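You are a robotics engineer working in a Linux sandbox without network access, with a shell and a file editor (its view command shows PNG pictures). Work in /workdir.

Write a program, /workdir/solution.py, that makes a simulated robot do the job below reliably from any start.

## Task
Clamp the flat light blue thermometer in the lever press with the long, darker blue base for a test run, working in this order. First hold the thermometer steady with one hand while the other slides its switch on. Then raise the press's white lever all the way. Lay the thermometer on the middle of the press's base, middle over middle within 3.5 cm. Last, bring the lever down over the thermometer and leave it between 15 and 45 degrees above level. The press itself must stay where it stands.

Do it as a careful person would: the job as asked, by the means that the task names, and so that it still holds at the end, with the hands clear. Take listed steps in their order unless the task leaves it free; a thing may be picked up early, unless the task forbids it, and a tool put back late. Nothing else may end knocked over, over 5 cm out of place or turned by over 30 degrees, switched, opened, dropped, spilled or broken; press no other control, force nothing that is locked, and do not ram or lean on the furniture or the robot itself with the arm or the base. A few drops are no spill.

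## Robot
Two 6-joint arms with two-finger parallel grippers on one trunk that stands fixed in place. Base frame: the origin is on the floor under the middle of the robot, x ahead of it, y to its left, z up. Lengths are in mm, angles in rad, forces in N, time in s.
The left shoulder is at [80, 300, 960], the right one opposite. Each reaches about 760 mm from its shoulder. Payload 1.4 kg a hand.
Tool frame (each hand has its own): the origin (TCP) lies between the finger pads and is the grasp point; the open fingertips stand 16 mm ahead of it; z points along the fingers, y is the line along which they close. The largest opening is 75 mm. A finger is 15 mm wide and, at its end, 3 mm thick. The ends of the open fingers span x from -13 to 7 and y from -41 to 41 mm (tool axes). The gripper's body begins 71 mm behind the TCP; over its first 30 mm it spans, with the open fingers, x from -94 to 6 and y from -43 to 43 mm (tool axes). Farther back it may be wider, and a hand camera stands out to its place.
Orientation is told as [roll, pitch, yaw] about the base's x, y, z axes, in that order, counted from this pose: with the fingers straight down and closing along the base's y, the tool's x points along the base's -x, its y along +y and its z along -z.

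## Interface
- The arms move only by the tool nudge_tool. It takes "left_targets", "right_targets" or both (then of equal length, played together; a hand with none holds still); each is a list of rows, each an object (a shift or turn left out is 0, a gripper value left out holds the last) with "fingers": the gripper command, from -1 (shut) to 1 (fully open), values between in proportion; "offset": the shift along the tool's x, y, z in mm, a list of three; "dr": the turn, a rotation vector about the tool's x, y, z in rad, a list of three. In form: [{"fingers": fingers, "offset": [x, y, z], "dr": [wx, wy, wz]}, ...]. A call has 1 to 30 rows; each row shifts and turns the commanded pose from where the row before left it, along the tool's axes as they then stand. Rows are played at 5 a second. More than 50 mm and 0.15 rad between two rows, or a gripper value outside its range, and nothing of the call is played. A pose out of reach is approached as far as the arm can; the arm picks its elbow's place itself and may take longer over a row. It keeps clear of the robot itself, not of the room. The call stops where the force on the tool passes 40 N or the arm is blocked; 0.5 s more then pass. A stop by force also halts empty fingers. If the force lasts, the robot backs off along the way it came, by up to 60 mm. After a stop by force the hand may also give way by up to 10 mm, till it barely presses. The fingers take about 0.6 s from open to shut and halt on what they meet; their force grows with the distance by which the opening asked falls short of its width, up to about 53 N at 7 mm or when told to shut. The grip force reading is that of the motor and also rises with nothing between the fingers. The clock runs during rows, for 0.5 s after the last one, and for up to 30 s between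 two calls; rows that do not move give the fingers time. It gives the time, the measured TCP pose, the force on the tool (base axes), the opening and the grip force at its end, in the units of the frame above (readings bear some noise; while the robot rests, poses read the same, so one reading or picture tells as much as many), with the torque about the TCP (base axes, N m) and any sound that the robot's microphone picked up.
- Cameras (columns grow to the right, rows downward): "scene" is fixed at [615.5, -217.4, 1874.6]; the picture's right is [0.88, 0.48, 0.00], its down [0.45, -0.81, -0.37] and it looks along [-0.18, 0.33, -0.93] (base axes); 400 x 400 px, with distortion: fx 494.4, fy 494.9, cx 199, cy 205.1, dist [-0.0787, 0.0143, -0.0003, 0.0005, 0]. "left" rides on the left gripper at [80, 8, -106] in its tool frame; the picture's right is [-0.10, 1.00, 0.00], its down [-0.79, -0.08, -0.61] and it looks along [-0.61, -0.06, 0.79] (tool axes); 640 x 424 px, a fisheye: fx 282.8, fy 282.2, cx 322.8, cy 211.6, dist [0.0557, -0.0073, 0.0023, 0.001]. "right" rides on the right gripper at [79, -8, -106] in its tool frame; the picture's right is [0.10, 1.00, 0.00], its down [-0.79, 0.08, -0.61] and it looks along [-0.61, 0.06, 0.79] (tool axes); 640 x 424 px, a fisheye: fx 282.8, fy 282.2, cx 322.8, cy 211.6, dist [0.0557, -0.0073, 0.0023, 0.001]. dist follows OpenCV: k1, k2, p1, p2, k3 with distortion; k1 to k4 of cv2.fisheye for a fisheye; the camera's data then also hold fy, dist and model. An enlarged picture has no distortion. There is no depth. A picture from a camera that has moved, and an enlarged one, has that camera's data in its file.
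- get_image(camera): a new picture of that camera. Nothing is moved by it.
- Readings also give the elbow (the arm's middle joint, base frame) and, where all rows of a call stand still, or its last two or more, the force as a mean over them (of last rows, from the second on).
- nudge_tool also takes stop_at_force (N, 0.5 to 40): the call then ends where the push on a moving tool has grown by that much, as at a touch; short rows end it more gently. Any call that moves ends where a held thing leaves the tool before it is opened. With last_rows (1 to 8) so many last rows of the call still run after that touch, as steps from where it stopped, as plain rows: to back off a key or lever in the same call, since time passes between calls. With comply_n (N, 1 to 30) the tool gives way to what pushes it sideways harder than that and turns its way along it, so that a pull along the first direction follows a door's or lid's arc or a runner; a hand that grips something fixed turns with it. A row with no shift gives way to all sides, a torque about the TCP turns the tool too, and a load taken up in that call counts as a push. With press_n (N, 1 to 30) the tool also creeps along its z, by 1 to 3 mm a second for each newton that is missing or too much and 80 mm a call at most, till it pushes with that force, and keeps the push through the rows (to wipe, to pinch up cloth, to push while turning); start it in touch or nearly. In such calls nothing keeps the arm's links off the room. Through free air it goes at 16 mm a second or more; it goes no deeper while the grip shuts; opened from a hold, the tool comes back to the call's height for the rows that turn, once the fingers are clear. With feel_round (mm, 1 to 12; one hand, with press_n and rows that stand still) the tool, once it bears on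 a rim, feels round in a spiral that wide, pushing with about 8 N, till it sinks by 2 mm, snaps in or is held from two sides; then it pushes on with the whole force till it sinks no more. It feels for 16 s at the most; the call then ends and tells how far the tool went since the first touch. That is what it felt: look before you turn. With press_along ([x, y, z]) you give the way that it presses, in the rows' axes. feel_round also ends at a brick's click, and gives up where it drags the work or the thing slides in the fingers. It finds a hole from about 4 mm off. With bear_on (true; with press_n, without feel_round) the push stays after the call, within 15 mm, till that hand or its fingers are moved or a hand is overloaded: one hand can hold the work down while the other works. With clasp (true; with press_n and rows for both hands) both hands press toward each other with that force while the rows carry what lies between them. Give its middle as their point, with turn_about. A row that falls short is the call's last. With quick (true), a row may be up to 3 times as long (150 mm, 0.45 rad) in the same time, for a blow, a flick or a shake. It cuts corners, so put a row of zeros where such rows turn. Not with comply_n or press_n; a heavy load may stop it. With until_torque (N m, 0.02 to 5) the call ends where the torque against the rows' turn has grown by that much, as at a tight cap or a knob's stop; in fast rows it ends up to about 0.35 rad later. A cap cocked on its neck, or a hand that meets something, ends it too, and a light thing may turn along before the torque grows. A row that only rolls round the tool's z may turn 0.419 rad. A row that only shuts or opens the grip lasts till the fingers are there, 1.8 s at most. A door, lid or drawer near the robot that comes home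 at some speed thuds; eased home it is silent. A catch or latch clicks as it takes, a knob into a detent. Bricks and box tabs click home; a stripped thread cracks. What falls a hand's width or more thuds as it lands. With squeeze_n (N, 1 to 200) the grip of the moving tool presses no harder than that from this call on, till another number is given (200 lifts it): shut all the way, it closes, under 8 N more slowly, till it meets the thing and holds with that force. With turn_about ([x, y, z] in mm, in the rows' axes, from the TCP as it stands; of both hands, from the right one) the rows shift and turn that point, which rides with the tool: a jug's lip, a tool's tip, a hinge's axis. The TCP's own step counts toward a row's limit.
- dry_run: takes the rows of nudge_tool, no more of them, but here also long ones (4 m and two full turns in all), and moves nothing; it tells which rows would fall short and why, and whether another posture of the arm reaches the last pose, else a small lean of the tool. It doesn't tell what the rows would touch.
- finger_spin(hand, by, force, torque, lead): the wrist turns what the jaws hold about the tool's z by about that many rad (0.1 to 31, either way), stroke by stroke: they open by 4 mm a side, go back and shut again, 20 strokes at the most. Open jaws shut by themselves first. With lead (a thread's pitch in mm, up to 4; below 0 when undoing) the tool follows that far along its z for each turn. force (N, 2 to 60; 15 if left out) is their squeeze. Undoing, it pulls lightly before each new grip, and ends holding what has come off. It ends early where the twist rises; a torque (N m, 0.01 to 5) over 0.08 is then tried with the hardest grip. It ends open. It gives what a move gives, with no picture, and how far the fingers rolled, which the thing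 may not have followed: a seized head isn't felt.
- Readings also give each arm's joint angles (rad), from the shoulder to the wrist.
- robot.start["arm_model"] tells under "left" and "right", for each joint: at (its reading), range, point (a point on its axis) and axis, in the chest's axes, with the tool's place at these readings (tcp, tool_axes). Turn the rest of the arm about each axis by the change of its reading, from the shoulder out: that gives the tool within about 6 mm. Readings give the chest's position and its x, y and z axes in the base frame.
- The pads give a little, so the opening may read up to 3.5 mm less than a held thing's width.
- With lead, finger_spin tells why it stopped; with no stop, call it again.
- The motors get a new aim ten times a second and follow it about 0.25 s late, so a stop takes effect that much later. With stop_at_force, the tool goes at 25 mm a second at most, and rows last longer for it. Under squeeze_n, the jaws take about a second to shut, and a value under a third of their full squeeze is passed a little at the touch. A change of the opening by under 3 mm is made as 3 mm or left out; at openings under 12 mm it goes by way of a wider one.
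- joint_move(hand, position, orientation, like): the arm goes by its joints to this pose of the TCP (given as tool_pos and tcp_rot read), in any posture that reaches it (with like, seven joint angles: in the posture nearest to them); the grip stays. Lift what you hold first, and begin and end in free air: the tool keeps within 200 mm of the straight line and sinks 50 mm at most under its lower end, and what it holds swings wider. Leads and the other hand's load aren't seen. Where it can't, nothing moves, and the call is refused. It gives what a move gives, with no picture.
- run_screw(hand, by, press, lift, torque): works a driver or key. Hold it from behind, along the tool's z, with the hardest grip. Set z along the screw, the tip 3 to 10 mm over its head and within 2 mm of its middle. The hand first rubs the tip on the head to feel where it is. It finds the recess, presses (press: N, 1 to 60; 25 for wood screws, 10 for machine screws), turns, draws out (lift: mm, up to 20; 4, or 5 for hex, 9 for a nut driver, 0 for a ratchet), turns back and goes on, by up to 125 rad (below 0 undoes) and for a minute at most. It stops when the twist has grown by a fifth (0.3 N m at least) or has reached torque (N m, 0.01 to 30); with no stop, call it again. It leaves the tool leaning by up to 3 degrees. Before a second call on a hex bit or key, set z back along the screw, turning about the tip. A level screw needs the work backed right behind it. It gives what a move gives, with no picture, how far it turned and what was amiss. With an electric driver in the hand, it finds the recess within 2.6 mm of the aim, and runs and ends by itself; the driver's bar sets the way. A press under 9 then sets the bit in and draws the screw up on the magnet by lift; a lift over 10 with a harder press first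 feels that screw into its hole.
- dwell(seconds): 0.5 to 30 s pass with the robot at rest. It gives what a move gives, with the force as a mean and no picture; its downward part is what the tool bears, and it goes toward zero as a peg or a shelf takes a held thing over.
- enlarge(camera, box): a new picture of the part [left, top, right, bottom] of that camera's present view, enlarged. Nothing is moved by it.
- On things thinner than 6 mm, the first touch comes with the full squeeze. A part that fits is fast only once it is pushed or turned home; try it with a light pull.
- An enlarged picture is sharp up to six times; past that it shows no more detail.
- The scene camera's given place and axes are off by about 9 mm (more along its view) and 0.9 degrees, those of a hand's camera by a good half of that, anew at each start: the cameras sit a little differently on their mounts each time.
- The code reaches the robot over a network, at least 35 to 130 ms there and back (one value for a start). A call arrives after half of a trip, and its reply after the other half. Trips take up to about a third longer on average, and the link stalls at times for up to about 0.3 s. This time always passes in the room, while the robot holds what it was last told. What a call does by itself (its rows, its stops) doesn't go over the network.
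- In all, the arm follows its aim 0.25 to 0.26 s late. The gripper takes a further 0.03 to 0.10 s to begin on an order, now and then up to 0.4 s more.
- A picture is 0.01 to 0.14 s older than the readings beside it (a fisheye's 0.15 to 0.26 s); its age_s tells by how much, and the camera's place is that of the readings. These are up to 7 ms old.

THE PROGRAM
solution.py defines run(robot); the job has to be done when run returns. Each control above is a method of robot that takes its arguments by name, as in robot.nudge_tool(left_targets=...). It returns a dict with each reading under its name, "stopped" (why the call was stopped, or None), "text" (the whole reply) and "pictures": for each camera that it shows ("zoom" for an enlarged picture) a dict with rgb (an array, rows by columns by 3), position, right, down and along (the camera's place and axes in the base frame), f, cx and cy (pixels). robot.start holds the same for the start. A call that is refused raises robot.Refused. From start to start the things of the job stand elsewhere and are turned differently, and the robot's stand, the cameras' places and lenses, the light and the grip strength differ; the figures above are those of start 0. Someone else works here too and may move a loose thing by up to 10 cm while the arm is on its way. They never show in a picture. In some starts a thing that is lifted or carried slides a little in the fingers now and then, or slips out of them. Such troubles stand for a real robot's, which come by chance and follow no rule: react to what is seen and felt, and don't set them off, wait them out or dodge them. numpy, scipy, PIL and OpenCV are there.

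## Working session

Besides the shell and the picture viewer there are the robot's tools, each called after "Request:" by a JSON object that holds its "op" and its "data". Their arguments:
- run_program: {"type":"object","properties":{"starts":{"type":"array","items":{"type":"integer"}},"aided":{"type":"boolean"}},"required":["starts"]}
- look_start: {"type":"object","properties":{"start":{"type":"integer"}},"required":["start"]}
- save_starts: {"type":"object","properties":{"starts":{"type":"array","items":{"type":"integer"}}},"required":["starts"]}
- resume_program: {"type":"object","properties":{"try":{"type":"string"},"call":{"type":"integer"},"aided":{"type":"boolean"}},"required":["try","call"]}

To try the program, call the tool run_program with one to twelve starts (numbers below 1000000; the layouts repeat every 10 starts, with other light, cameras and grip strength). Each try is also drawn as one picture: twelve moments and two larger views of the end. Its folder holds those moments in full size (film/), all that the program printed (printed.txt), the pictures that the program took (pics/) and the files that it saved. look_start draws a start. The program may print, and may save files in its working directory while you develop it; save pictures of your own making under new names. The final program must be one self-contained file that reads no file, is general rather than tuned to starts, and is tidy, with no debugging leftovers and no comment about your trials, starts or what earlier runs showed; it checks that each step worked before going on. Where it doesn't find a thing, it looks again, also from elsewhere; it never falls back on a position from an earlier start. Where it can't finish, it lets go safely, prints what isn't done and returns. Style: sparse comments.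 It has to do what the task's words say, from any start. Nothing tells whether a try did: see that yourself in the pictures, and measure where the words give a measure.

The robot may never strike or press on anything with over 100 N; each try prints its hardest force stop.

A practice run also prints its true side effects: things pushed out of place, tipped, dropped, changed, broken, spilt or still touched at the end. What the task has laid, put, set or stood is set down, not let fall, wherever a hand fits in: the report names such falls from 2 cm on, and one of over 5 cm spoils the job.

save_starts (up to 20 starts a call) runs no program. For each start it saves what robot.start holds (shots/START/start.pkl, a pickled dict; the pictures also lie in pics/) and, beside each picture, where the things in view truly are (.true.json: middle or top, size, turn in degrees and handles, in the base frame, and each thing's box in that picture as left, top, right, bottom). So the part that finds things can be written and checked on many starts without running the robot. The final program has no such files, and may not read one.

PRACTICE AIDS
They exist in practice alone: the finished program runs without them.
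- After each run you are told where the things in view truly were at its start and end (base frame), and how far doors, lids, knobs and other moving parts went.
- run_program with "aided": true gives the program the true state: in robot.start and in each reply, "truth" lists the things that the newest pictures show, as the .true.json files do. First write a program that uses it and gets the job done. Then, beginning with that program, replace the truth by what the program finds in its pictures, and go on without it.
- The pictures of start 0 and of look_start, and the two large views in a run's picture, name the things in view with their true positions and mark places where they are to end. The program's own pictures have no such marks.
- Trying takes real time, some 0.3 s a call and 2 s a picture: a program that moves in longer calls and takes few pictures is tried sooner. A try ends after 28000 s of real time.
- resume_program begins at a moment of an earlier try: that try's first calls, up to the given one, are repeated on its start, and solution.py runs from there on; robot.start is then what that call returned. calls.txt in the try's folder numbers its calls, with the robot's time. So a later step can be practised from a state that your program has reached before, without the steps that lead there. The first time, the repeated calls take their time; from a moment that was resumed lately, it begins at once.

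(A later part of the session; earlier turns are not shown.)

```bash
cd /workdir && cat src/a_base.py src/d_move.py && cat dev/hook.py dev/x5.py dev/mk.sh
```

```text
"""Switch the thermometer on and clamp it in the lever press."""
import re
from collections import namedtuple

import cv2
import numpy as np
from scipy.spatial.transform import Rotation

SIDES = ('left', 'right')
OTHER = {'left': 'right', 'right': 'left'}
EX, EY, EZ = np.eye(3)
DOWN = np.diag([-1.0, 1.0, -1.0])
rad, deg, inv = np.radians, np.degrees, np.linalg.inv


class Failed(Exception):
    pass


# ---------------------------------------------------------------- geometry

def norm(v):
    return np.linalg.norm(v, axis=-1)


def unit(v):
    return v / np.maximum(norm(v), 1e-9)[..., None]


def dot(a, b):
    return (a * b).sum(-1)


def vec(*parts):
    return np.stack(np.broadcast_arrays(*parts), -1).astype(float)


def wrap(a):
    return (a + np.pi) % (2 * np.pi) - np.pi


def grid(*axes):
    return [g.ravel() for g in np.meshgrid(*axes, indexing='ij')]


def pose(R=np.eye(3), p=(0, 0, 0)):
    p = np.asarray(p, float)
    T = np.zeros(np.broadcast_shapes(R.shape[:-2], p.shape[:-1]) + (4, 4))
    T[..., :3, :3], T[..., :3, 3], T[..., 3, 3] = R, p, 1
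    return T


def rot(w):
    w = np.array(w, float)
    return Rotation.from_rotvec(w.reshape(-1, 3)).as_matrix().reshape(w.shape + (3,))


def rotvec(T):
    return Rotation.from_matrix(T[..., :3, :3].reshape(-1, 3, 3)).as_rotvec().reshape(T.shape[:-2] + (3,))


def shift(x=0, y=0, z=0):
    return pose(p=vec(x, y, z))


def turn(x=0, y=0, z=0):
    return pose(rot(vec(x, y, z)))


def place(T):
    return T[..., :3, 3]


def heading(T):
    return np.arctan2(T[..., 1, 0], T[..., 0, 0])


def carry(T, points):
    return points @ np.swapaxes(T[..., :3, :3], -1, -2) + T[..., None, :3, 3]


def frame(z, y):
    z = unit(z)
    y = unit(y - z * dot(y, z)[..., None])
    return pose(np.stack(np.broadcast_arrays(np.cross(y, z), y, z), -1))


def leaning(towards, lean, spin=0):
    return turn(z=towards) @ turn(y=-lean) @ pose(DOWN) @ turn(z=spin)


# ---------------------------------------------------------------- arms

STIFFNESS = np.array([80, 80, 80, 10, 10, 10.0])
SLACK = rad([0.2, 0.1, 0.2, 0.28, 0.27, 0.3])  # lag by friction with no load
HEFT = np.array([0, 29, 21, 7, 7, 7])  # the weight that each joint carries, as if it hung from the hand
FLEX = np.array([0.1, 0.095, 0.1, 0.05, 0.05, 0.06])  # unread bend for each unit of lag


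class Arm:
    """Closed-form kinematics; angles are yaw, three pitches, wrist tilt and spin."""

    def __init__(self, start, side):
        model, used = start['arm_model'][side], [0, 1, 3, 4, 5, 6]
        chest = pose(np.array(start['chest axes']).T, start['chest position'])
        pts = carry(chest, np.array(model['point'])[used])
        axes = unit(np.array(model['axis'])[used] @ chest[:3, :3].T)
        tool = chest @ pose(Rotation.from_matrix(np.array(model['tool_axes']).T).as_matrix(), model['tcp'])
        wrist = pts[4] + axes[4] * dot(pts[5] - pts[4], axes[4])
        self.base = np.r_[pts[0, :2], pts[1, 2]]
        self.lengths = norm(np.diff([self.base, pts[1], pts[2], pts[3], wrist], axis=0))
        self.wrist = carry(inv(tool), wrist[None])[0]
        self.low, self.high = np.full(6, -9.0), np.full(6, 9.0)
        q = self.solve(tool)[0]
        sign = np.sign(dot(self.chain(q)[2], axes))
        span = np.array(model['range'])[used] - np.array(model['at'])[used, None]
        self.low, self.high = np.sort(q[:, None] + sign[:, None] * span).T

    def chain(self, q):
        """Tool pose, joint points and joint axes."""
        c, s = np.cos(q), np.sin(q)
        out, n = vec(c[..., 0], s[..., 0], 0), vec(-s[..., 0], c[..., 0], 0)
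        pts = [self.base + 0 * out, self.base + self.lengths[0] * out]
        for length, a in zip(self.lengths[1:], np.moveaxis(np.cumsum(q[..., 1:4], -1), -1, 0)):
            link = np.sin(a)[..., None] * out + np.cos(a)[..., None] * EZ
            pts.append(pts[-1] + length * link)
        tilt = np.cross(n, link)
        z = c[..., 4:5] * link - s[..., 4:5] * n
        x = c[..., 5:] * tilt + s[..., 5:] * np.cross(z, tilt)
        R = np.stack([x, np.cross(z, x), z], -1)
        return (pose(R, pts[-1] - R @ self.wrist), np.stack(pts + pts[-1:], -2),
                np.stack([EZ + 0 * n, n, n, n, tilt, z], -2))

    def tool(self, q):
        return self.chain(q)[0]

    def solve(self, T):
        """Joint angles for tool poses, and whether they are within reach."""
        r0, upper, fore, last = self.lengths
        x, z = T[..., :3, 0], T[..., :3, 2]
        w = place(T) + T[..., :3, :3] @ self.wrist - self.base
        yaw = np.arctan2(w[..., 1], w[..., 0])
        out, n = vec(np.cos(yaw), np.sin(yaw), 0), vec(-np.sin(yaw), np.cos(yaw), 0)
        link = unit(z - n * dot(z, n)[..., None])
        tilt = np.cross(n, link)
        v = w - last * link - r0 * out
        bend = (dot(v, v) - upper ** 2 - fore ** 2) / (2 * upper * fore)
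        elbow = np.arccos(np.clip(bend, -1, 1))
        shoulder = np.arctan2(dot(v, out), v[..., 2]) - np.arctan2(fore * np.sin(elbow), upper + fore * np.cos(elbow))
        q = vec(yaw, shoulder, elbow, wrap(np.arctan2(dot(link, out), link[..., 2]) - shoulder - elbow),
                -np.arcsin(np.clip(dot(z, n), -1, 1)), np.arctan2(dot(x, np.cross(z, tilt)), dot(x, tilt)))
        return q, (np.abs(bend) < 1) & (self.room(q) > 0.06)

    def room(self, q):
        return np.minimum(q - self.low, self.high - q).min(-1)

    def wind_up(self, q, force, at):
        """How far the soft joints must be led to exert a force at a point."""
        _, pts, axes = self.chain(q)
        return dot(np.cross(axes, at[..., None, :] - pts), force[..., None, :]) / 1000 / STIFFNESS

    def drag(self, q, lead=0):
        """How far friction lets the joints lag; it grows with their load."""
        return SLACK + 0.08 * np.abs(HEFT * self.wind_up(q, EZ, place(self.tool(q) @ shift(z=-110))) + lead)


# ---------------------------------------------------------------- moving

def rows_between(T):
    step = inv(T[:-1]) @ T[1:]
    return place(step), rotvec(step)


def resample(way, n):
    along = np.r_[0, np.cumsum(norm(np.diff(way, axis=0)) + 1e-9)]
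    return vec(*(np.interp(np.linspace(0, along[-1], n + 1), along, column) for column in way.T))


class Body:
    """The robot and what it knows of its surroundings. Angles and poses are the true ones as far as known."""

    def __init__(self, robot):
        self.robot, self.state = robot, dict(robot.start)
        self.arms = {side: Arm(robot.start, side) for side in SIDES}
        self.world = World(self.arms, min(robot.start[side + '_tool_pos'][2] for side in SIDES))
        self.aim = {side: self.reading(side) for side in SIDES}
        self.rest, self.adrift = {}, set(SIDES)
        self.front, self.back, self.bare = 0, np.inf, None
        self.rng, self.setbacks = np.random.default_rng(0), 0

    def whim(self, shape):
        """Noise for the planners' costs, so that what has failed is not planned the same way again."""
        return min(self.setbacks, 3) * self.rng.random(shape)

    def reading(self, side):
        R = Rotation.from_euler('xyz', self.state[side + '_tcp_rot']).as_matrix() @ DOWN
        return self.arms[side].solve(pose(R, self.state[side + '_tool_pos']))[0]

    def offset(self, side):
        return self.world.x[JOINTS[side]]

    def q(self, side):
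        read = self.reading(side)
        lag, drag = self.aim[side] - read, self.arms[side].drag(read)
        return read + self.offset(side) - FLEX * (lag - np.clip(lag, -drag, drag))

    def tool(self, side):
        return self.arms[side].tool(self.q(side))

    def gap(self, side):
        return self.state[side + '_finger_gap']

    def balls(self, side):
        return arm_balls(self.arms[side], self.q(side), self.gap(side))

    def send(self, ways, pace=1.0, gaps=None, rest=0, **options):
        """Lead arms through lists of joint angles; False if the call fell short or was stopped."""
        ways = {side: np.vstack([self.aim[side], np.array(way) - self.offset(side)]) for side, way in ways.items()}
        for n in range(1, 400):
            steps = {side: rows_between(self.arms[side].tool(resample(way, n))) for side, way in ways.items()}
            if all(norm(p).max() < 40 * pace and norm(w).max() < 0.14 * pace for p, w in steps.values()):
                break
        rows = {}
        for side, (p, w) in steps.items():
            rows[side] = [{'offset': a.tolist(), 'dr': b.tolist()} for a, b in zip(p, w)] + [{} for _ in range(rest)]
            if side in (gaps or {}):
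                rows[side][0]['fingers'] = float(np.clip(gaps[side] / 37.5 - 1, -1, 1))
        for i in range(0, n + rest, 30):
            reply = self.robot.nudge_tool(**{side + '_targets': r[i:i + 30] for side, r in rows.items()}, **options)
            self.state.update(reply)
            short = re.search(r'row (\d+):.*short by', reply['text'])
            played = i + (int(short[1]) - 0.5 if short else 30)
            self.aim.update({side: resample(way, 2 * n)[int(2 * min(played, n))] for side, way in ways.items()})
            if reply['stopped']:
                self.aim = {side: self.reading(side) for side in SIDES}
            if short or reply['stopped']:
                self.adrift.update(SIDES if reply['stopped'] else ways)
                return False
        return True

    def restate(self, side):
        """After a halt the aim is known only roughly: set it anew to where the hand is."""
        if side in self.adrift:
            aim, (position, orientation) = self.reading(side), (self.state[side + key] for key in ('_tool_pos', '_tcp_rot'))
            self.state.update(self.robot.joint_move(hand=side, position=list(position), orientation=list(orientation)))
            self.aim[side] = aim
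            self.adrift.discard(side)

    def led(self, side):
        return self.aim[side] + self.offset(side)

    def fingers(self, side, gap, force=200):
        self.send({side: [self.led(side)]}, gaps={side: gap}, rest=5 if force < 200 else 3, squeeze_n=force)

    def follow(self, side, way, pace):
        last = way[-1] - (way[-2] if len(way) > 1 else self.q(side))
        return self.send({side: [*way[:-1], way[-1] + self.arms[side].drag(way[-1]) * np.clip(last / rad(1), -1, 1)]}, pace)

    def convey(self, side, way, weight):
        """Keep close to a way with a load: each joint is led by its friction and by the weight."""
        arm, lag, led = self.arms[side], 0, []
        for before, q in zip([self.q(side), *way], way):
            lag = np.clip(lag + (q - before) / rad(0.5), -1, 1)
            led.append(q + lag * arm.drag(q) + arm.wind_up(q, weight * EZ, place(arm.tool(q))))
        return self.send({side: led}, 0.5)

    def settle(self, side, T, within=1.5):
        """Work off what the joints' friction leaves short of T."""
        goal = self.arms[side].solve(T)[0]
        drag = self.arms[side].drag(goal)
        for _ in range(5):
            if norm(place(self.tool(side)) - place(T)) < within:
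                return True
            miss, lag = goal - self.q(side), self.led(side) - self.q(side)
            lead = np.sign(miss) * np.clip(lag * np.sign(miss), 0.6 * drag, 3 * drag)
            self.send({side: [np.where(np.abs(miss) > rad(0.1), goal + lead, self.led(side))]})
        return norm(place(self.tool(side)) - place(T)) < 3.5 * within

    def line(self, side, T, pace=0.4):
        arm, start = self.arms[side], self.tool(side)
        t = np.linspace(0, 1, 7)[1:, None]
        R = start[:3, :3] @ rot(t * rotvec(inv(start) @ T))
        points = place(start) + t * (place(T) - place(start))
        way = arm.solve(pose(R, points))[0]
        way = way[np.logical_and.accumulate((norm(place(arm.tool(way)) - points) < 3) & (arm.room(way) > 0))]
        return len(way) > 0 and self.follow(side, way, pace) and len(way) == len(points)

    def scene(self, lever=None, thermometer=None):
        """Boxes and poses of the two things, as they are or as they will be."""
        w = self.world
        return {'press': (parts('press', w.joint('press') if lever is None else lever), w.thing('press')),
                'thermometer': (parts('thermometer', w.switch), w.thing('thermometer') if thermometer is None else thermometer)}

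    def room(self, side, q, gap, scene=None, touch=(), other=None):
        """Least distance of the arm to anything, less an allowance that grows away from the fingertips."""
        centres, radii = arm_balls(self.arms[side], q, gap)
        height = centres[..., 2] - self.world.top
        clutter = np.maximum(height - 70, np.minimum(self.back - centres[..., 0], 430 - np.abs(centres[..., 1])))
        clutter[..., PADS] = np.inf
        if 'counter' in touch:
            height[..., PADS] = np.inf
        d = np.minimum(height, clutter)
        for kind, (boxes, T) in (self.scene() if scene is None else scene).items():
            near = distance(boxes, T, centres)
            if kind in touch:
                near[..., PADS] = np.inf
            d = np.minimum(d, near)
        least = (d - radii - ALLOWANCE).min(-1)
        return least if other is None else np.minimum(least, apart((centres, radii), other))

    def route(self, side, goal, gap):
        """A short way through free air, straight or by up to three via points."""
        arm, start, other = self.arms[side], self.q(side), self.balls(OTHER[side])

        def room(q):
            return np.where(arm.room(q) > 0.02, self.room(side, q, gap, other=other), -50)

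        ends = np.minimum(room(np.array([start, goal])) - 1.5, 22)

        def around(q, n=40):
            T = arm.tool(q) @ shift(z=-self.rng.uniform(0, 90, n))
            via, ok = arm.solve(pose(p=self.rng.normal([-20, 0, 50], [35, 35, 45], (n, 3))) @ T)
            swung = self.rng.normal(q - [0, 0.2, 0, 0, 0, 0], 0.14, (n, 6))
            via = np.where(ok[:, None], via, swung)
            return via[(room(via) > 15) & (via[:, 2] > 0.3)]

        def ways():
            yield np.array([start, goal])
            for _ in range(5):
                first, second, middle = around(start), around(goal), around((start + goal) / 2)
                vias = [[via] for via in (*first, *second, *middle)] + [[a, b] for a, b in zip(first, second)]
                vias += [[a, m, b] for a, c, b in zip(first, middle, second) for m in (c, self.rest[side])]
                yield from sorted((np.array([start, *v, goal]) for v in vias), key=lambda w: norm(np.diff(w, axis=0)).sum())

        best = (-np.inf,)
        for way in ways():
            q = resample(way, 30)
            gone = norm(place(arm.tool(q))[:, None] - place(arm.tool(q[[0, -1]])))
            free = room(q)
            spare = (free - np.minimum((ends + 0.3 * gone).min(1), 22)).min()
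            if spare > 0:
                return way[1:]
            if free.min() > min(ends.min(), 0) - 5:
                best = max(best, (spare, way), key=lambda b: b[0])
        if len(best) == 1:
            raise Failed(f'no free way for the {side} hand')
        return best[1][1:]

    def travel(self, side, T, gap=75):
        goal = self.arms[side].solve(T)[0]
        if abs(gap - self.gap(side)) > 4:
            self.fingers(side, gap)
        for _ in range(2):
            if self.follow(side, self.route(side, goal, gap), 0.8):
                return
        raise Failed(f'the {side} hand was held up on its way')

    def view(self, side, near=None, size=0):
        """A new picture with the robot's own parts masked; the scene camera's is enlarged around near."""
        if side != 'scene':
            view = View(self.robot.get_image(camera=side)['pictures'][side], side, self.arms[side], self.reading(side))
        elif near is None:
            view = View(self.robot.get_image(camera='scene')['pictures']['scene'])
        else:
            whole = View(self.robot.start['pictures']['scene'])
            local = carry(inv(self.world.camera(whole)), near[None])[0]
            half = max(34, size * whole.focal[0] / local[2])
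            middle = np.clip(whole.pixels(local), half, np.array(whole.clear.shape[::-1]) - half)
            box = [int(v) for v in (*(middle - half), *(middle + half))]
            view = View(self.robot.enlarge(camera='scene', box=box)['pictures']['zoom'])
        for arm in SIDES:
            centres, radii = self.balls(arm)
            count = HAND if arm == side else len(radii)
            view.hide(carry(inv(self.world.camera(view)), centres[:count]), radii[:count])
        return view


def coarse(arm, q, gap):
    centres, radii = arm_balls(arm, q, gap)
    return centres[..., COARSE, :], radii[COARSE] + 6


def apart(a, b):
    """Least distance between two arms' balls, less an allowance."""
    ca, cb = (np.float32(c - [500, 0, 1000]) for c in (a[0], b[0]))
    square = dot(ca, ca)[..., None] + dot(cb, cb)[..., None, :] - 2 * ca @ np.swapaxes(cb, -1, -2)
    return (np.sqrt(np.abs(square)) - np.float32(1.1 * (a[1][:, None] + b[1]) + 4)).min((-1, -2))


# ---- dev hooks
import pickle, time, traceback
np.set_printoptions(precision=1, suppress=True, linewidth=220)
OUT = []; LOGS = []; TRUTH = {}
def say(*a):
    if a[0] is not None: OUT.append(' '.join(str(round(float(x), 2)) if isinstance(x, (float, np.floating)) else str(x) for x in a))
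class Spy:
    def __init__(s, r): s.r = r; s.start = r.start; s.Refused = r.Refused; s.note('start', {}, r.start); s.n = 0; s.t = 0
    def note(s, k, kw, rep):
        LOGS.append((k, kw, rep))
        for t in rep.get('truth') or []: TRUTH[t['name']] = t
    def __getattr__(s, k):
        def f(**kw):
            rep = getattr(s.r, k)(**kw); s.note(k, kw, rep); s.n += 1; s.t = rep.get('t', s.t)
            if rep.get('stopped') or 'short by' in rep['text']: say('  !!', s.n, [l for l in rep['text'].split('\n') if 'short by' in l or 'stopped' in l])
            for l in rep['text'].split('\n'):
                if 'sound' in l or 'heard' in l: say('  sound', s.n, l)
            return rep
        return f
def truth(job=None, side=None):
    g = lambda n, k: TRUTH.get(n, {}).get(k)
    if not TRUTH: return ''
    t, p = 'bath thermometer', 'pill crusher'; I = lambda v: v if v is None else ' '.join(str(int(x)) for x in np.atleast_1d(v))
    return f"|T th {I(g(t,'centre'))} y{I(g(t,'yaw'))} t{g(t,'tilt')} sw{g(t+' switch','now')} pr {I(g(p,'centre'))} y{I(g(p,'yaw'))} t{g(p,'tilt')} L{g(p+' lever','now')}"
def show(G): return f'({G[0,3]:.0f},{G[1,3]:.0f},{G[2,3]:.0f} p{deg(np.arctan2(-G[0,2],-G[2,2])):.0f} r{deg(np.arcsin(G[1,2])):.0f}{"+" if G[0,0]>0 else "-"})'
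def rel(job, side, G): return ''
STEPS = []
def step(job, lifter, effort, most, angle, astray, drift, press, G, tw=0):
    R = deg(rotvec(inv(lever_frame(angle)) @ inv(press) @ job.tool(lifter) @ inv(G)))
    STEPS.append([effort, most, deg(angle), astray[0], astray[1], *drift, *R, norm(np.array(job.state[lifter + '_ft_force'])), norm(np.array(job.state[OTHER[lifter] + '_ft_force']))])
    STEPS[-1] += [TRUTH.get('pill crusher', {}).get('tilt', 0), TRUTH.get('pill crusher lever', {}).get('now', 0) - deg(angle), tw]
    LOGS.append(('see', ('step', STEPS[-1]), {}))
def flush():
    if not STEPS: return None
    S = np.array(STEPS); STEPS.clear(); big = S[np.abs(S).argmax(0), np.arange(S.shape[1])]
    k = np.unique(np.linspace(0, len(S) - 1, 9).astype(int))
    return f"  n{len(S)} " + ' '.join(f'{a:.0f}:{e:.0f}' for e, a in S[k][:, [0, 2]]) + f' most {S[:,1].min():.0f} astray {big[3:5]} drift {big[5:8]} rot {big[8:11]} ft {big[11:13].round()} tilt {big[13]:.0f} dL {big[14]:.0f} tw {big[15]:.1f}'
_adopt = World.adopt; _fit = World.fit; _fits = []
def fit(s, *a):
    r = _fit(s, *a); _fits.append((round(float(r[0]), 2), int(r[1]))); return r
def adopt(s, view, kind, guesses, *a):
    _fits.clear(); x0 = s.x.copy(); ok = _adopt(s, view, kind, guesses, *a); d = ''
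    if kind != 'fingers':
        D = inv(s.relative(view, kind, x0)) @ s.relative(view, kind, s.x)
        d = f'moved {place(D)} {deg(rotvec(D))} at {place(s.thing(kind))} {deg(heading(s.thing(kind))):.1f} j{deg(s.x[LEVER]):.1f}'
    say('  see', sum(e[0] != 'see' for e in LOGS) - 1, view.side, kind[:5], bool(ok), max(_fits, key=lambda f: f[0] * f[1]), d); LOGS.append(('see', (view.side, kind, ok, s.relative(view, kind, s.x), s.joint(kind)), {})); return ok
World.fit = fit; World.adopt = adopt
_run = run
def run(robot):
    t0 = time.time()
    try: _run(Spy(robot))
    except BaseException: say(traceback.format_exc()); raise
    finally:
        say('real', time.time() - t0, 'cpu', time.process_time())
        open('out.txt', 'w').write('\n'.join(OUT) + '\n'); pickle.dump(LOGS, open('log.pkl', 'wb'))


def run(robot):
    job = Job(robot)
    try:
        job.survey()
        job.until(job.is_raised, lambda: job.stroke(LEVER_UP), 7)
        job.until(job.is_lowered, lambda: job.stroke(rad(32)), 5)
    except Failed as failure:
        print('Not done', failure)
    say('FINAL', truth())
cd /workdir; cat src/[a-g]_*.py dev/hook.py > solution.py; python -m py_compile solution.py
```

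```bash
cd /workdir && cat src/b_shape.py src/f_thermo.py
```

```text
# ---------------------------------------------------------------- shapes

# Balls (x, y, z, radius) in the tool frame; a finger's y counts from its pad.
FINGER = np.array([
    (3, 2, 13, 3), (-4, 2, 13, 3), (-10, 2, 12, 3), (2, 3, 4, 4), (-8, 3, 4, 4), (-17, 3, 4, 4),
    (1, 4, -8, 5), (-12, 4, -8, 5), (-25, 4, -8, 5), (-1, 6, -21, 7), (-17, 6, -21, 7), (-33, 6, -21, 7),
    (-3, 9, -36, 10), (-22, 9, -36, 10), (-42, 9, -36, 10),
    (-6, 12, -55, 13), (-30, 12, -55, 13), (-54, 12, -55, 13), (-78, 12, -60, 13)], float)
PALM = np.array([(x, y, -82, 18) for x in (-11, -44, -77) for y in (-28, 0, 28)]
                + [(-44, 0, -112, 36), (-44, 0, -150, 38)], float)
CAMERA = np.array([(15, 0, -118, 12), (45, 0, -118, 12), (84, 0, -112, 24)], float)
# Balls on the arm: link, share of its length, height over it, radius.
LINKS = [(3, 1, 67, 40), (3, 0.5, 30, 36), (3, 0, 0, 42), (2, 0.8, 12, 36), (2, 0.6, 23, 36), (2, 0.4, 35, 36),
         (2, 0.2, 46, 38), (2, 0, 15, 50)]
PADS = np.r_[:12, 19:31]
HAND = 2 * len(FINGER) + len(PALM)
COARSE = np.r_[1, 10, 13, 16, 20, 29, 32, 35, 38:47:2, 47:60]


def hand_balls(gap):
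    finger = FINGER + [0, gap / 2, 0, 0]
    return np.vstack([finger, finger * [1, -1, 1, 1], PALM, CAMERA])


ALLOWANCE = np.r_[np.minimum(0.07 * norm(hand_balls(0)[:, :3] - [0, 0, 13]), 14), [14] * len(LINKS)]


def arm_balls(arm, q, gap):
    T, pts, axes = arm.chain(q)
    hand, (j, share, height, radii) = hand_balls(gap), map(np.array, zip(*LINKS))
    link = pts[..., j + 1, :] - pts[..., j, :]
    links = pts[..., j, :] + share[:, None] * link + height[:, None] * np.cross(unit(link), axes[..., j, :])
    return np.concatenate([carry(T, hand[:, :3]), links], -2), np.r_[hand[:, 3], radii]


# Both things have their origin under their middle. The press's x points to its hinge,
# the thermometer's x away from its switch, which slides along -y.
HINGE = np.array([85, 0, 50.0])
BASE_TOP, LEVER_UP, SWITCH_WAY = 14, rad(80), 13


def lever_frame(angle):
    return shift(*HINGE) @ turn(y=angle)


def parts(kind, joint):
    """Rounded boxes: colour, whether it moves, middle, half sizes, edge radius."""
    if kind == 'press':
        rows = [('blue', 0, (0, 0, 7), (100, 40, 7), 6),
                ('blue', 0, (84.2, 18.2, 35), (13.8, 3.7, 25), 2),
                ('blue', 0, (84.2, -18.2, 35), (13.8, 3.7, 25), 2),
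                ('white', 1, (-87.5, 0, 0), (97.5, 11.1, 6.5), 4.8),
                (None, 1, (-50, 0, -20), (12, 12, 14), 2)]
        rows += [(None, 0, (35 + 20 * x, 20 * y, 17), (18 - 14.5 * abs(x), 18 - 14.5 * abs(y), 3), 0)
                 for x, y in ((1, 0), (-1, 0), (0, 1), (0, -1))]
    else:
        rows = [('blue', 0, (0, 0, 11), (55, 22, 11), 9.4),
                ('dark', 0, (-35, 0, 22.3), (8, 13, 0), 0),
                ('dark', 0, (5.2, 0, 22.3), (10.1, 18.1, 0), 0),
                (None, 0, (-35, 6.5 - joint, 27), (7, 5.8, 5), 2)]
    return [(colour, moves, (lever_frame(joint) if moves else np.eye(4)) @ shift(*middle), np.array(half, float), r)
            for colour, moves, middle, half, r in rows]


def distance(boxes, T, points):
    """Signed distance from points to the nearest of the boxes of a thing at T."""
    best = np.inf
    for _, _, B, half, r in boxes:
        d = np.abs(carry(inv(T @ B), points)) - (half - r)
        best = np.minimum(best, norm(np.maximum(d, 0)) + np.minimum(d.max(-1), 0) - r)
    return best


def ray_entry(box, eye, points):
    local = carry(inv(box[2]), np.vstack([eye, points]))
    d = local[1:] - local[0] + 1e-9
    a, b = (-box[3] - 1 - local[0]) / d, (box[3] + 1 - local[0]) / d
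    enter, leave = np.minimum(a, b).max(1), np.maximum(a, b).min(1)
    return np.where(np.maximum(enter, 0) < leave, enter, np.inf)


def box_edges(half, r, eye, spacing):
    """Rows of point, outward normal and tangent on the outline of a rounded box."""
    inner, rows = half - r, []
    for a in np.flatnonzero(inner >= 2):
        b = [k for k in range(3) if k != a]
        n = max(2, int(2 * inner[a] / (spacing if r else spacing / 2)))
        along = ((np.arange(n) + 0.5) / n * 2 - 1) * (inner[a] - (0 if r else 1.5))
        for corner in np.array([(1, 1), (1, -1), (-1, 1), (-1, -1)]):
            if r:
                d = eye[b] - inner[b] * corner
                angles = np.arctan2(d[1], d[0]) + np.array([1, -1]) * np.arccos(min(1, r / norm(d)))
                normals = [m for m in vec(np.cos(angles), np.sin(angles)) if (m * corner >= 0).all()]
            else:
                normals = [np.array([corner[0], 0.0])] if corner[1] > 0 else []
            for m in normals:
                block = np.zeros((n, 3, 3))
                block[:, 0, a], block[:, 2, a] = along, 1
                block[:, 0, b], block[:, 1, b] = inner[b] * corner + r * m, m
                rows.append(block)
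    return np.concatenate(rows) if rows else np.zeros((0, 3, 3))


def outline(kind, joint, eye, spacing=4.0):
    """The edges that show from eye, with their colours and whether they are on the lever."""
    boxes = parts(kind, joint)
    edges, colours, moving = [], [], []
    for i, (colour, moves, B, half, r) in enumerate(boxes):
        if colour is None:
            continue
        e = box_edges(half, r, carry(inv(B), eye[None])[0], spacing) @ B[:3, :3].T
        e[:, 0] += place(B)
        sight = unit(eye - e[:, 0])
        e = e[(np.abs(dot(e[:, 2], sight)) < 0.96) & ((sight[:, 2] > 0.17) | (r > 0))]
        for j, other in enumerate(boxes):
            if j != i and other[3][2] > 0 and (r or j):
                entry = ray_entry(other, eye, e[:, 0])
                e = e[np.isinf(entry) if other[0] in (colour, None) else entry > 1]
        edges.append(e)
        colours += [colour] * len(e)
        moving += [moves] * len(e)
    return np.concatenate(edges), np.array(colours), np.array(moving, bool)


def finger_outline(gap):
    line = np.array([(-44, 2.1, -27), (-34, 1.7, -13), (-25, 1.8, 0), (-12, 0, 14), (-4, 0, 16), (5.9, 0, 16),
                     (5.9, 2.9, 16), (6, 4.3, 8), (6, 5.8, 0), (6, 7.4, -10), (6, 11.5, -20), (6, 15.7, -30),
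                     (6, 19.9, -40), (6, 23.1, -48)]) + [0, gap / 2, 0]
    step = np.diff(line, axis=0)
    points = np.vstack([line[:-1] + t * step for t in (0.17, 0.5, 0.83)])
    tangents = np.tile(unit(step), (3, 1))
    one = np.stack([points, np.cross(tangents, points - [80, 0, -106]), tangents], 1)
    one[:, 1] = unit(one[:, 1])
    return np.concatenate([one, one * [1, -1, 1]])


# ---------------------------------------------------------------- planning the thermometer

BODY_GAP, PINCH_GAP, CARRY_HEIGHT, HOVER, LEG_COST, THERMOMETER_WEIGHT = 60, 56, 18, 30, 2.0, 0.9


def grasps(along=(-30, 0, 16, 33)):
    """Grips across the thermometer's width, in its own frame, and their costs."""
    x, roll, pitch, flip = grid(along, rad([-10, 0, 10]), rad(np.arange(-45, 46, 15)), [0, np.pi])
    F = turn(x=roll) @ turn(y=pitch) @ pose(DOWN) @ turn(z=flip) @ shift(4, 0, -9)
    balls = hand_balls(BODY_GAP)[PADS]
    lowest = (carry(F, balls[:, :3])[..., 2] - balls[:, 3]).min(-1)
    G = shift(x, 0, np.where(roll, -0.5, 2) - lowest) @ F
    grazing = np.maximum(0.4 - unit(place(G @ shift(80, 0, -106)) - [0, 0, 22])[:, 2], 0)
    return G, 0.8 * pitch ** 2 + np.abs(x) / 70 + 5 * np.abs(roll) + 3 * grazing


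def pinches():
    """Rolled grips with one finger low at the body's side and the other's tip behind the switch."""
    pitch, flip = grid(rad(np.arange(-50, 51, 5)), [0, np.pi])
    F = turn(x=rad(25)) @ turn(y=pitch) @ pose(DOWN) @ turn(z=flip)
    corners = carry(F, vec([6, -11], np.cos(flip)[:, None] * PINCH_GAP / 2, 16))
    low, middle = corners[np.arange(len(F)), corners[..., 2].argmin(1)], corners.mean(1)
    x = middle[:, 0] + 0.6 * np.minimum(np.abs(pitch) / rad(30), 1) * (low[:, 0] - middle[:, 0])
    return shift(-35 - x, 19.5 - low[:, 1], 26.5 - low[:, 2]) @ F, 1.5 * pitch ** 2


def reach(body, side, X, grips, gap, margin=0):
    """Joint angles and cost of each grip with the thermometer at each of the poses X."""
    arm, T = body.arms[side], X[:, None] @ grips[0]
    q, ok = arm.solve(T)
    ok &= arm.solve(shift(z=HOVER + 6) @ T)[1] & (q[..., 2] > 0.25)
    room = body.room(side, q[ok], gap, {'press': body.scene()['press']}, touch=['counter'])
    awkward = 2 * np.maximum(0.7 - q[ok, 2], 0) + 4 * np.maximum(0.35 - arm.room(q[ok]), 0) + 0.3 * q[ok, 4] ** 2
    cost = np.full(ok.shape, np.inf)
    cost[ok] = np.where(room > margin, awkward + np.maximum(1 - room / 20, 0), np.inf)
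    return q, cost + grips[1] + 0.5 * body.whim(len(grips[1]))


def switch_options(body, X):
    """For each pose the cost of working the switch there, with the holding hand and the two grips."""
    hold, pinch = grasps([33]), pinches()
    hands = [(carry(G, hand_balls(gap)[:, :3]) + [500, 0, 1000], hand_balls(gap)[:, 3])
             for G, gap in ((hold[0][:, None], 44), (pinch[0][None], PINCH_GAP))]
    space = apart(*hands)
    pair = np.where(space > 0, np.maximum(1 - space / 15, 0), np.inf)
    best = [(np.inf,)] * len(X)
    for holder in SIDES:
        qh, ch = reach(body, holder, X, hold, BODY_GAP)
        qp, cp = reach(body, OTHER[holder], X, pinch, PINCH_GAP)
        total = ch[:, :, None] + cp[:, None] + pair
        for i in np.flatnonzero(np.isfinite(total).any((1, 2))):
            h, p = np.unravel_index(total[i].argmin(), pair.shape)
            arms = arm_balls(body.arms[holder], qh[i, h], 44), arm_balls(body.arms[OTHER[holder]], qp[i, p], PINCH_GAP)
            if total[i, h, p] < best[i][0] and apart(*arms) > 0:
                best[i] = (total[i, h, p], holder, hold[0][h], pinch[0][p])
    return best


def work_spots(body):
    """Free places on the counter for the thermometer, and their costs."""
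    x, y, a = grid(np.arange(body.front + 15, body.back, 22), np.arange(-330, 331, 33), rad(np.arange(0, 360, 20)))
    X = shift(x, y, body.world.top) @ turn(z=a)
    points = carry(X, FOOTPRINT)
    cells = [np.clip((points[..., k] - MAP[k].min()) // 5, 0, MAP[k].shape[k] - 1).astype(int) for k in (0, 1)]
    free = 5 * cv2.distanceTransform(np.uint8(body.bare), cv2.DIST_L2, 5)[cells[0], cells[1]].min(1) - 11
    gap = distance(*body.scene(0)['press'], points).min(1) - 11
    ok = (points[..., 0].min(1) > body.front - 15) & (points[..., 0].max(1) < body.back) & (gap > 30)
    cost = 2.5 * np.maximum(1 - gap / 110, 0) + 10 * np.maximum(1 - free / 25, 0) + np.maximum(body.front + 50 - x, 0) / 100
    return X[ok], cost[ok]


def beds(body):
    """Places on the middle of the press's base: flat across it if may be, else resting on its ring."""
    a = rad(np.arange(0, 360, 10))
    across = np.abs(np.sin(a))
    flat = across > 0.85
    x, z = np.where(flat, 35 - 49 / np.maximum(across, 0.85), -10), np.where(flat, 0, 4)
    return body.world.thing('press') @ shift(x, 0, BASE_TOP + z) @ turn(z=a), np.where(flat, 6 * (1 - across), 7)


def carry_way(body, side, G, start, goal):
    """Joint angles that carry the thermometer low and level from start to goal, or None."""
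    arm, press, rng = body.arms[side], body.scene()['press'], body.rng
    first, last = (np.r_[place(T)[:2], 80 * heading(T)] for T in (start, goal))
    ends = np.tile([first, last], (300, 1, 1))
    ends[:, 1, 2] = first[2] + 80 * wrap((last - first)[2] / 80)
    ends[3::4, 1, 2] -= 160 * np.pi * np.sign(ends[0, 1, 2] - first[2])
    ways = np.array([[1, 0], [0.8, 0.2], [0.2, 0.8], [0, 1]]) @ ends
    ways[:, 1:3] += np.linspace(0, 1, 300)[:, None, None] * (rng.normal(0, 80, (300, 1, 3)) + rng.normal(0, 45, (300, 2, 3)))
    x, y, a = np.array([resample(way, 24) for way in ways]).transpose(2, 0, 1)
    X = shift(x, y, max(start[2, 3], goal[2, 3]) + CARRY_HEIGHT) @ turn(z=a / 80)
    q, ok = arm.solve(X @ G)
    ok = ok.all(1) & (np.abs(np.diff(q, axis=1)).max((1, 2)) < 0.6) & (x.min(1) > min(body.front, first[0]) - 10)
    X, q, points = X[ok], q[ok], carry(X[ok], FOOTPRINT)
    room = np.minimum(body.room(side, q, 44, {'press': press}) + 2, distance(*press, points).min(-1) - 13)
    room = np.minimum(room, np.maximum(body.back, points[:, :1, :, 0].max(-1)) + 5 - points[..., 0].max(-1))
    cost = norm(np.diff(ways[ok], axis=1)).sum(1) - 15 * np.minimum(room, 15).mean(1)
    free = np.flatnonzero(room.min(1) > 0)
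    return q[free[cost[free].argmin()]] if len(free) else None


def plan_leg(body, goals, goal_cost, stay=np.inf):
    """Hand, grip and place of the first of up to three moves to the cheapest goal; None if staying is cheaper."""
    spots, spot_cost = work_spots(body)
    start, grips = body.world.thing('thermometer'), grasps()
    X, end = np.concatenate([goals, spots]), np.r_[goal_cost, np.full(len(spots), np.inf)]
    options = {side: reach(body, side, np.concatenate([start[None], X]), grips, BODY_GAP) for side in SIDES}
    cost = np.hstack([options[side][1] for side in SIDES])
    q = np.hstack([options[side][0] for side in SIDES])
    value = end
    for _ in range(2):
        onward = (cost[1:] + (cost[1:] + value[:, None]).min(0)).min(1) + LEG_COST
        value = np.minimum(end, onward + np.r_[np.full(len(goals), np.inf), 0.5 * spot_cost])
    total = cost[0] + cost[1:] + value[:, None] + LEG_COST + 0.15 * norm(q[1:] - q[0])
    total[norm(q[1:] - q[0]) < 0.15] += 3
    for _ in range(40):
        i, j = np.unravel_index(total.argmin(), total.shape)
        if total[i, j] >= stay:
            break
        side, G = SIDES[j // len(grips[0])], grips[0][j % len(grips[0])]
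        if carry_way(body, side, G, start, X[i]) is not None:
            plan_leg.info = total[i, j], cost[0, j], cost[1 + i, j], value[i], i < len(goals)
            return side, G, X[i]
        total[i, j] = np.inf
        total[i] += 0.3
        total[:, j] += 0.3
    if np.isinf(stay):
        raise Failed('the thermometer is out of reach')
    return None


def plan_switch(body, handicap):
    """A move that brings the thermometer to a better place, or else None, and the grips for switching it here."""
    here, = switch_options(body, body.world.thing('thermometer')[None])
    spots, cost = work_spots(body)
    cost = cost + [option[0] for option in switch_options(body, spots)]
    best = np.argsort(cost)[:150]
    return plan_leg(body, spots[best], cost[best], here[0] + handicap), here[1:]
```

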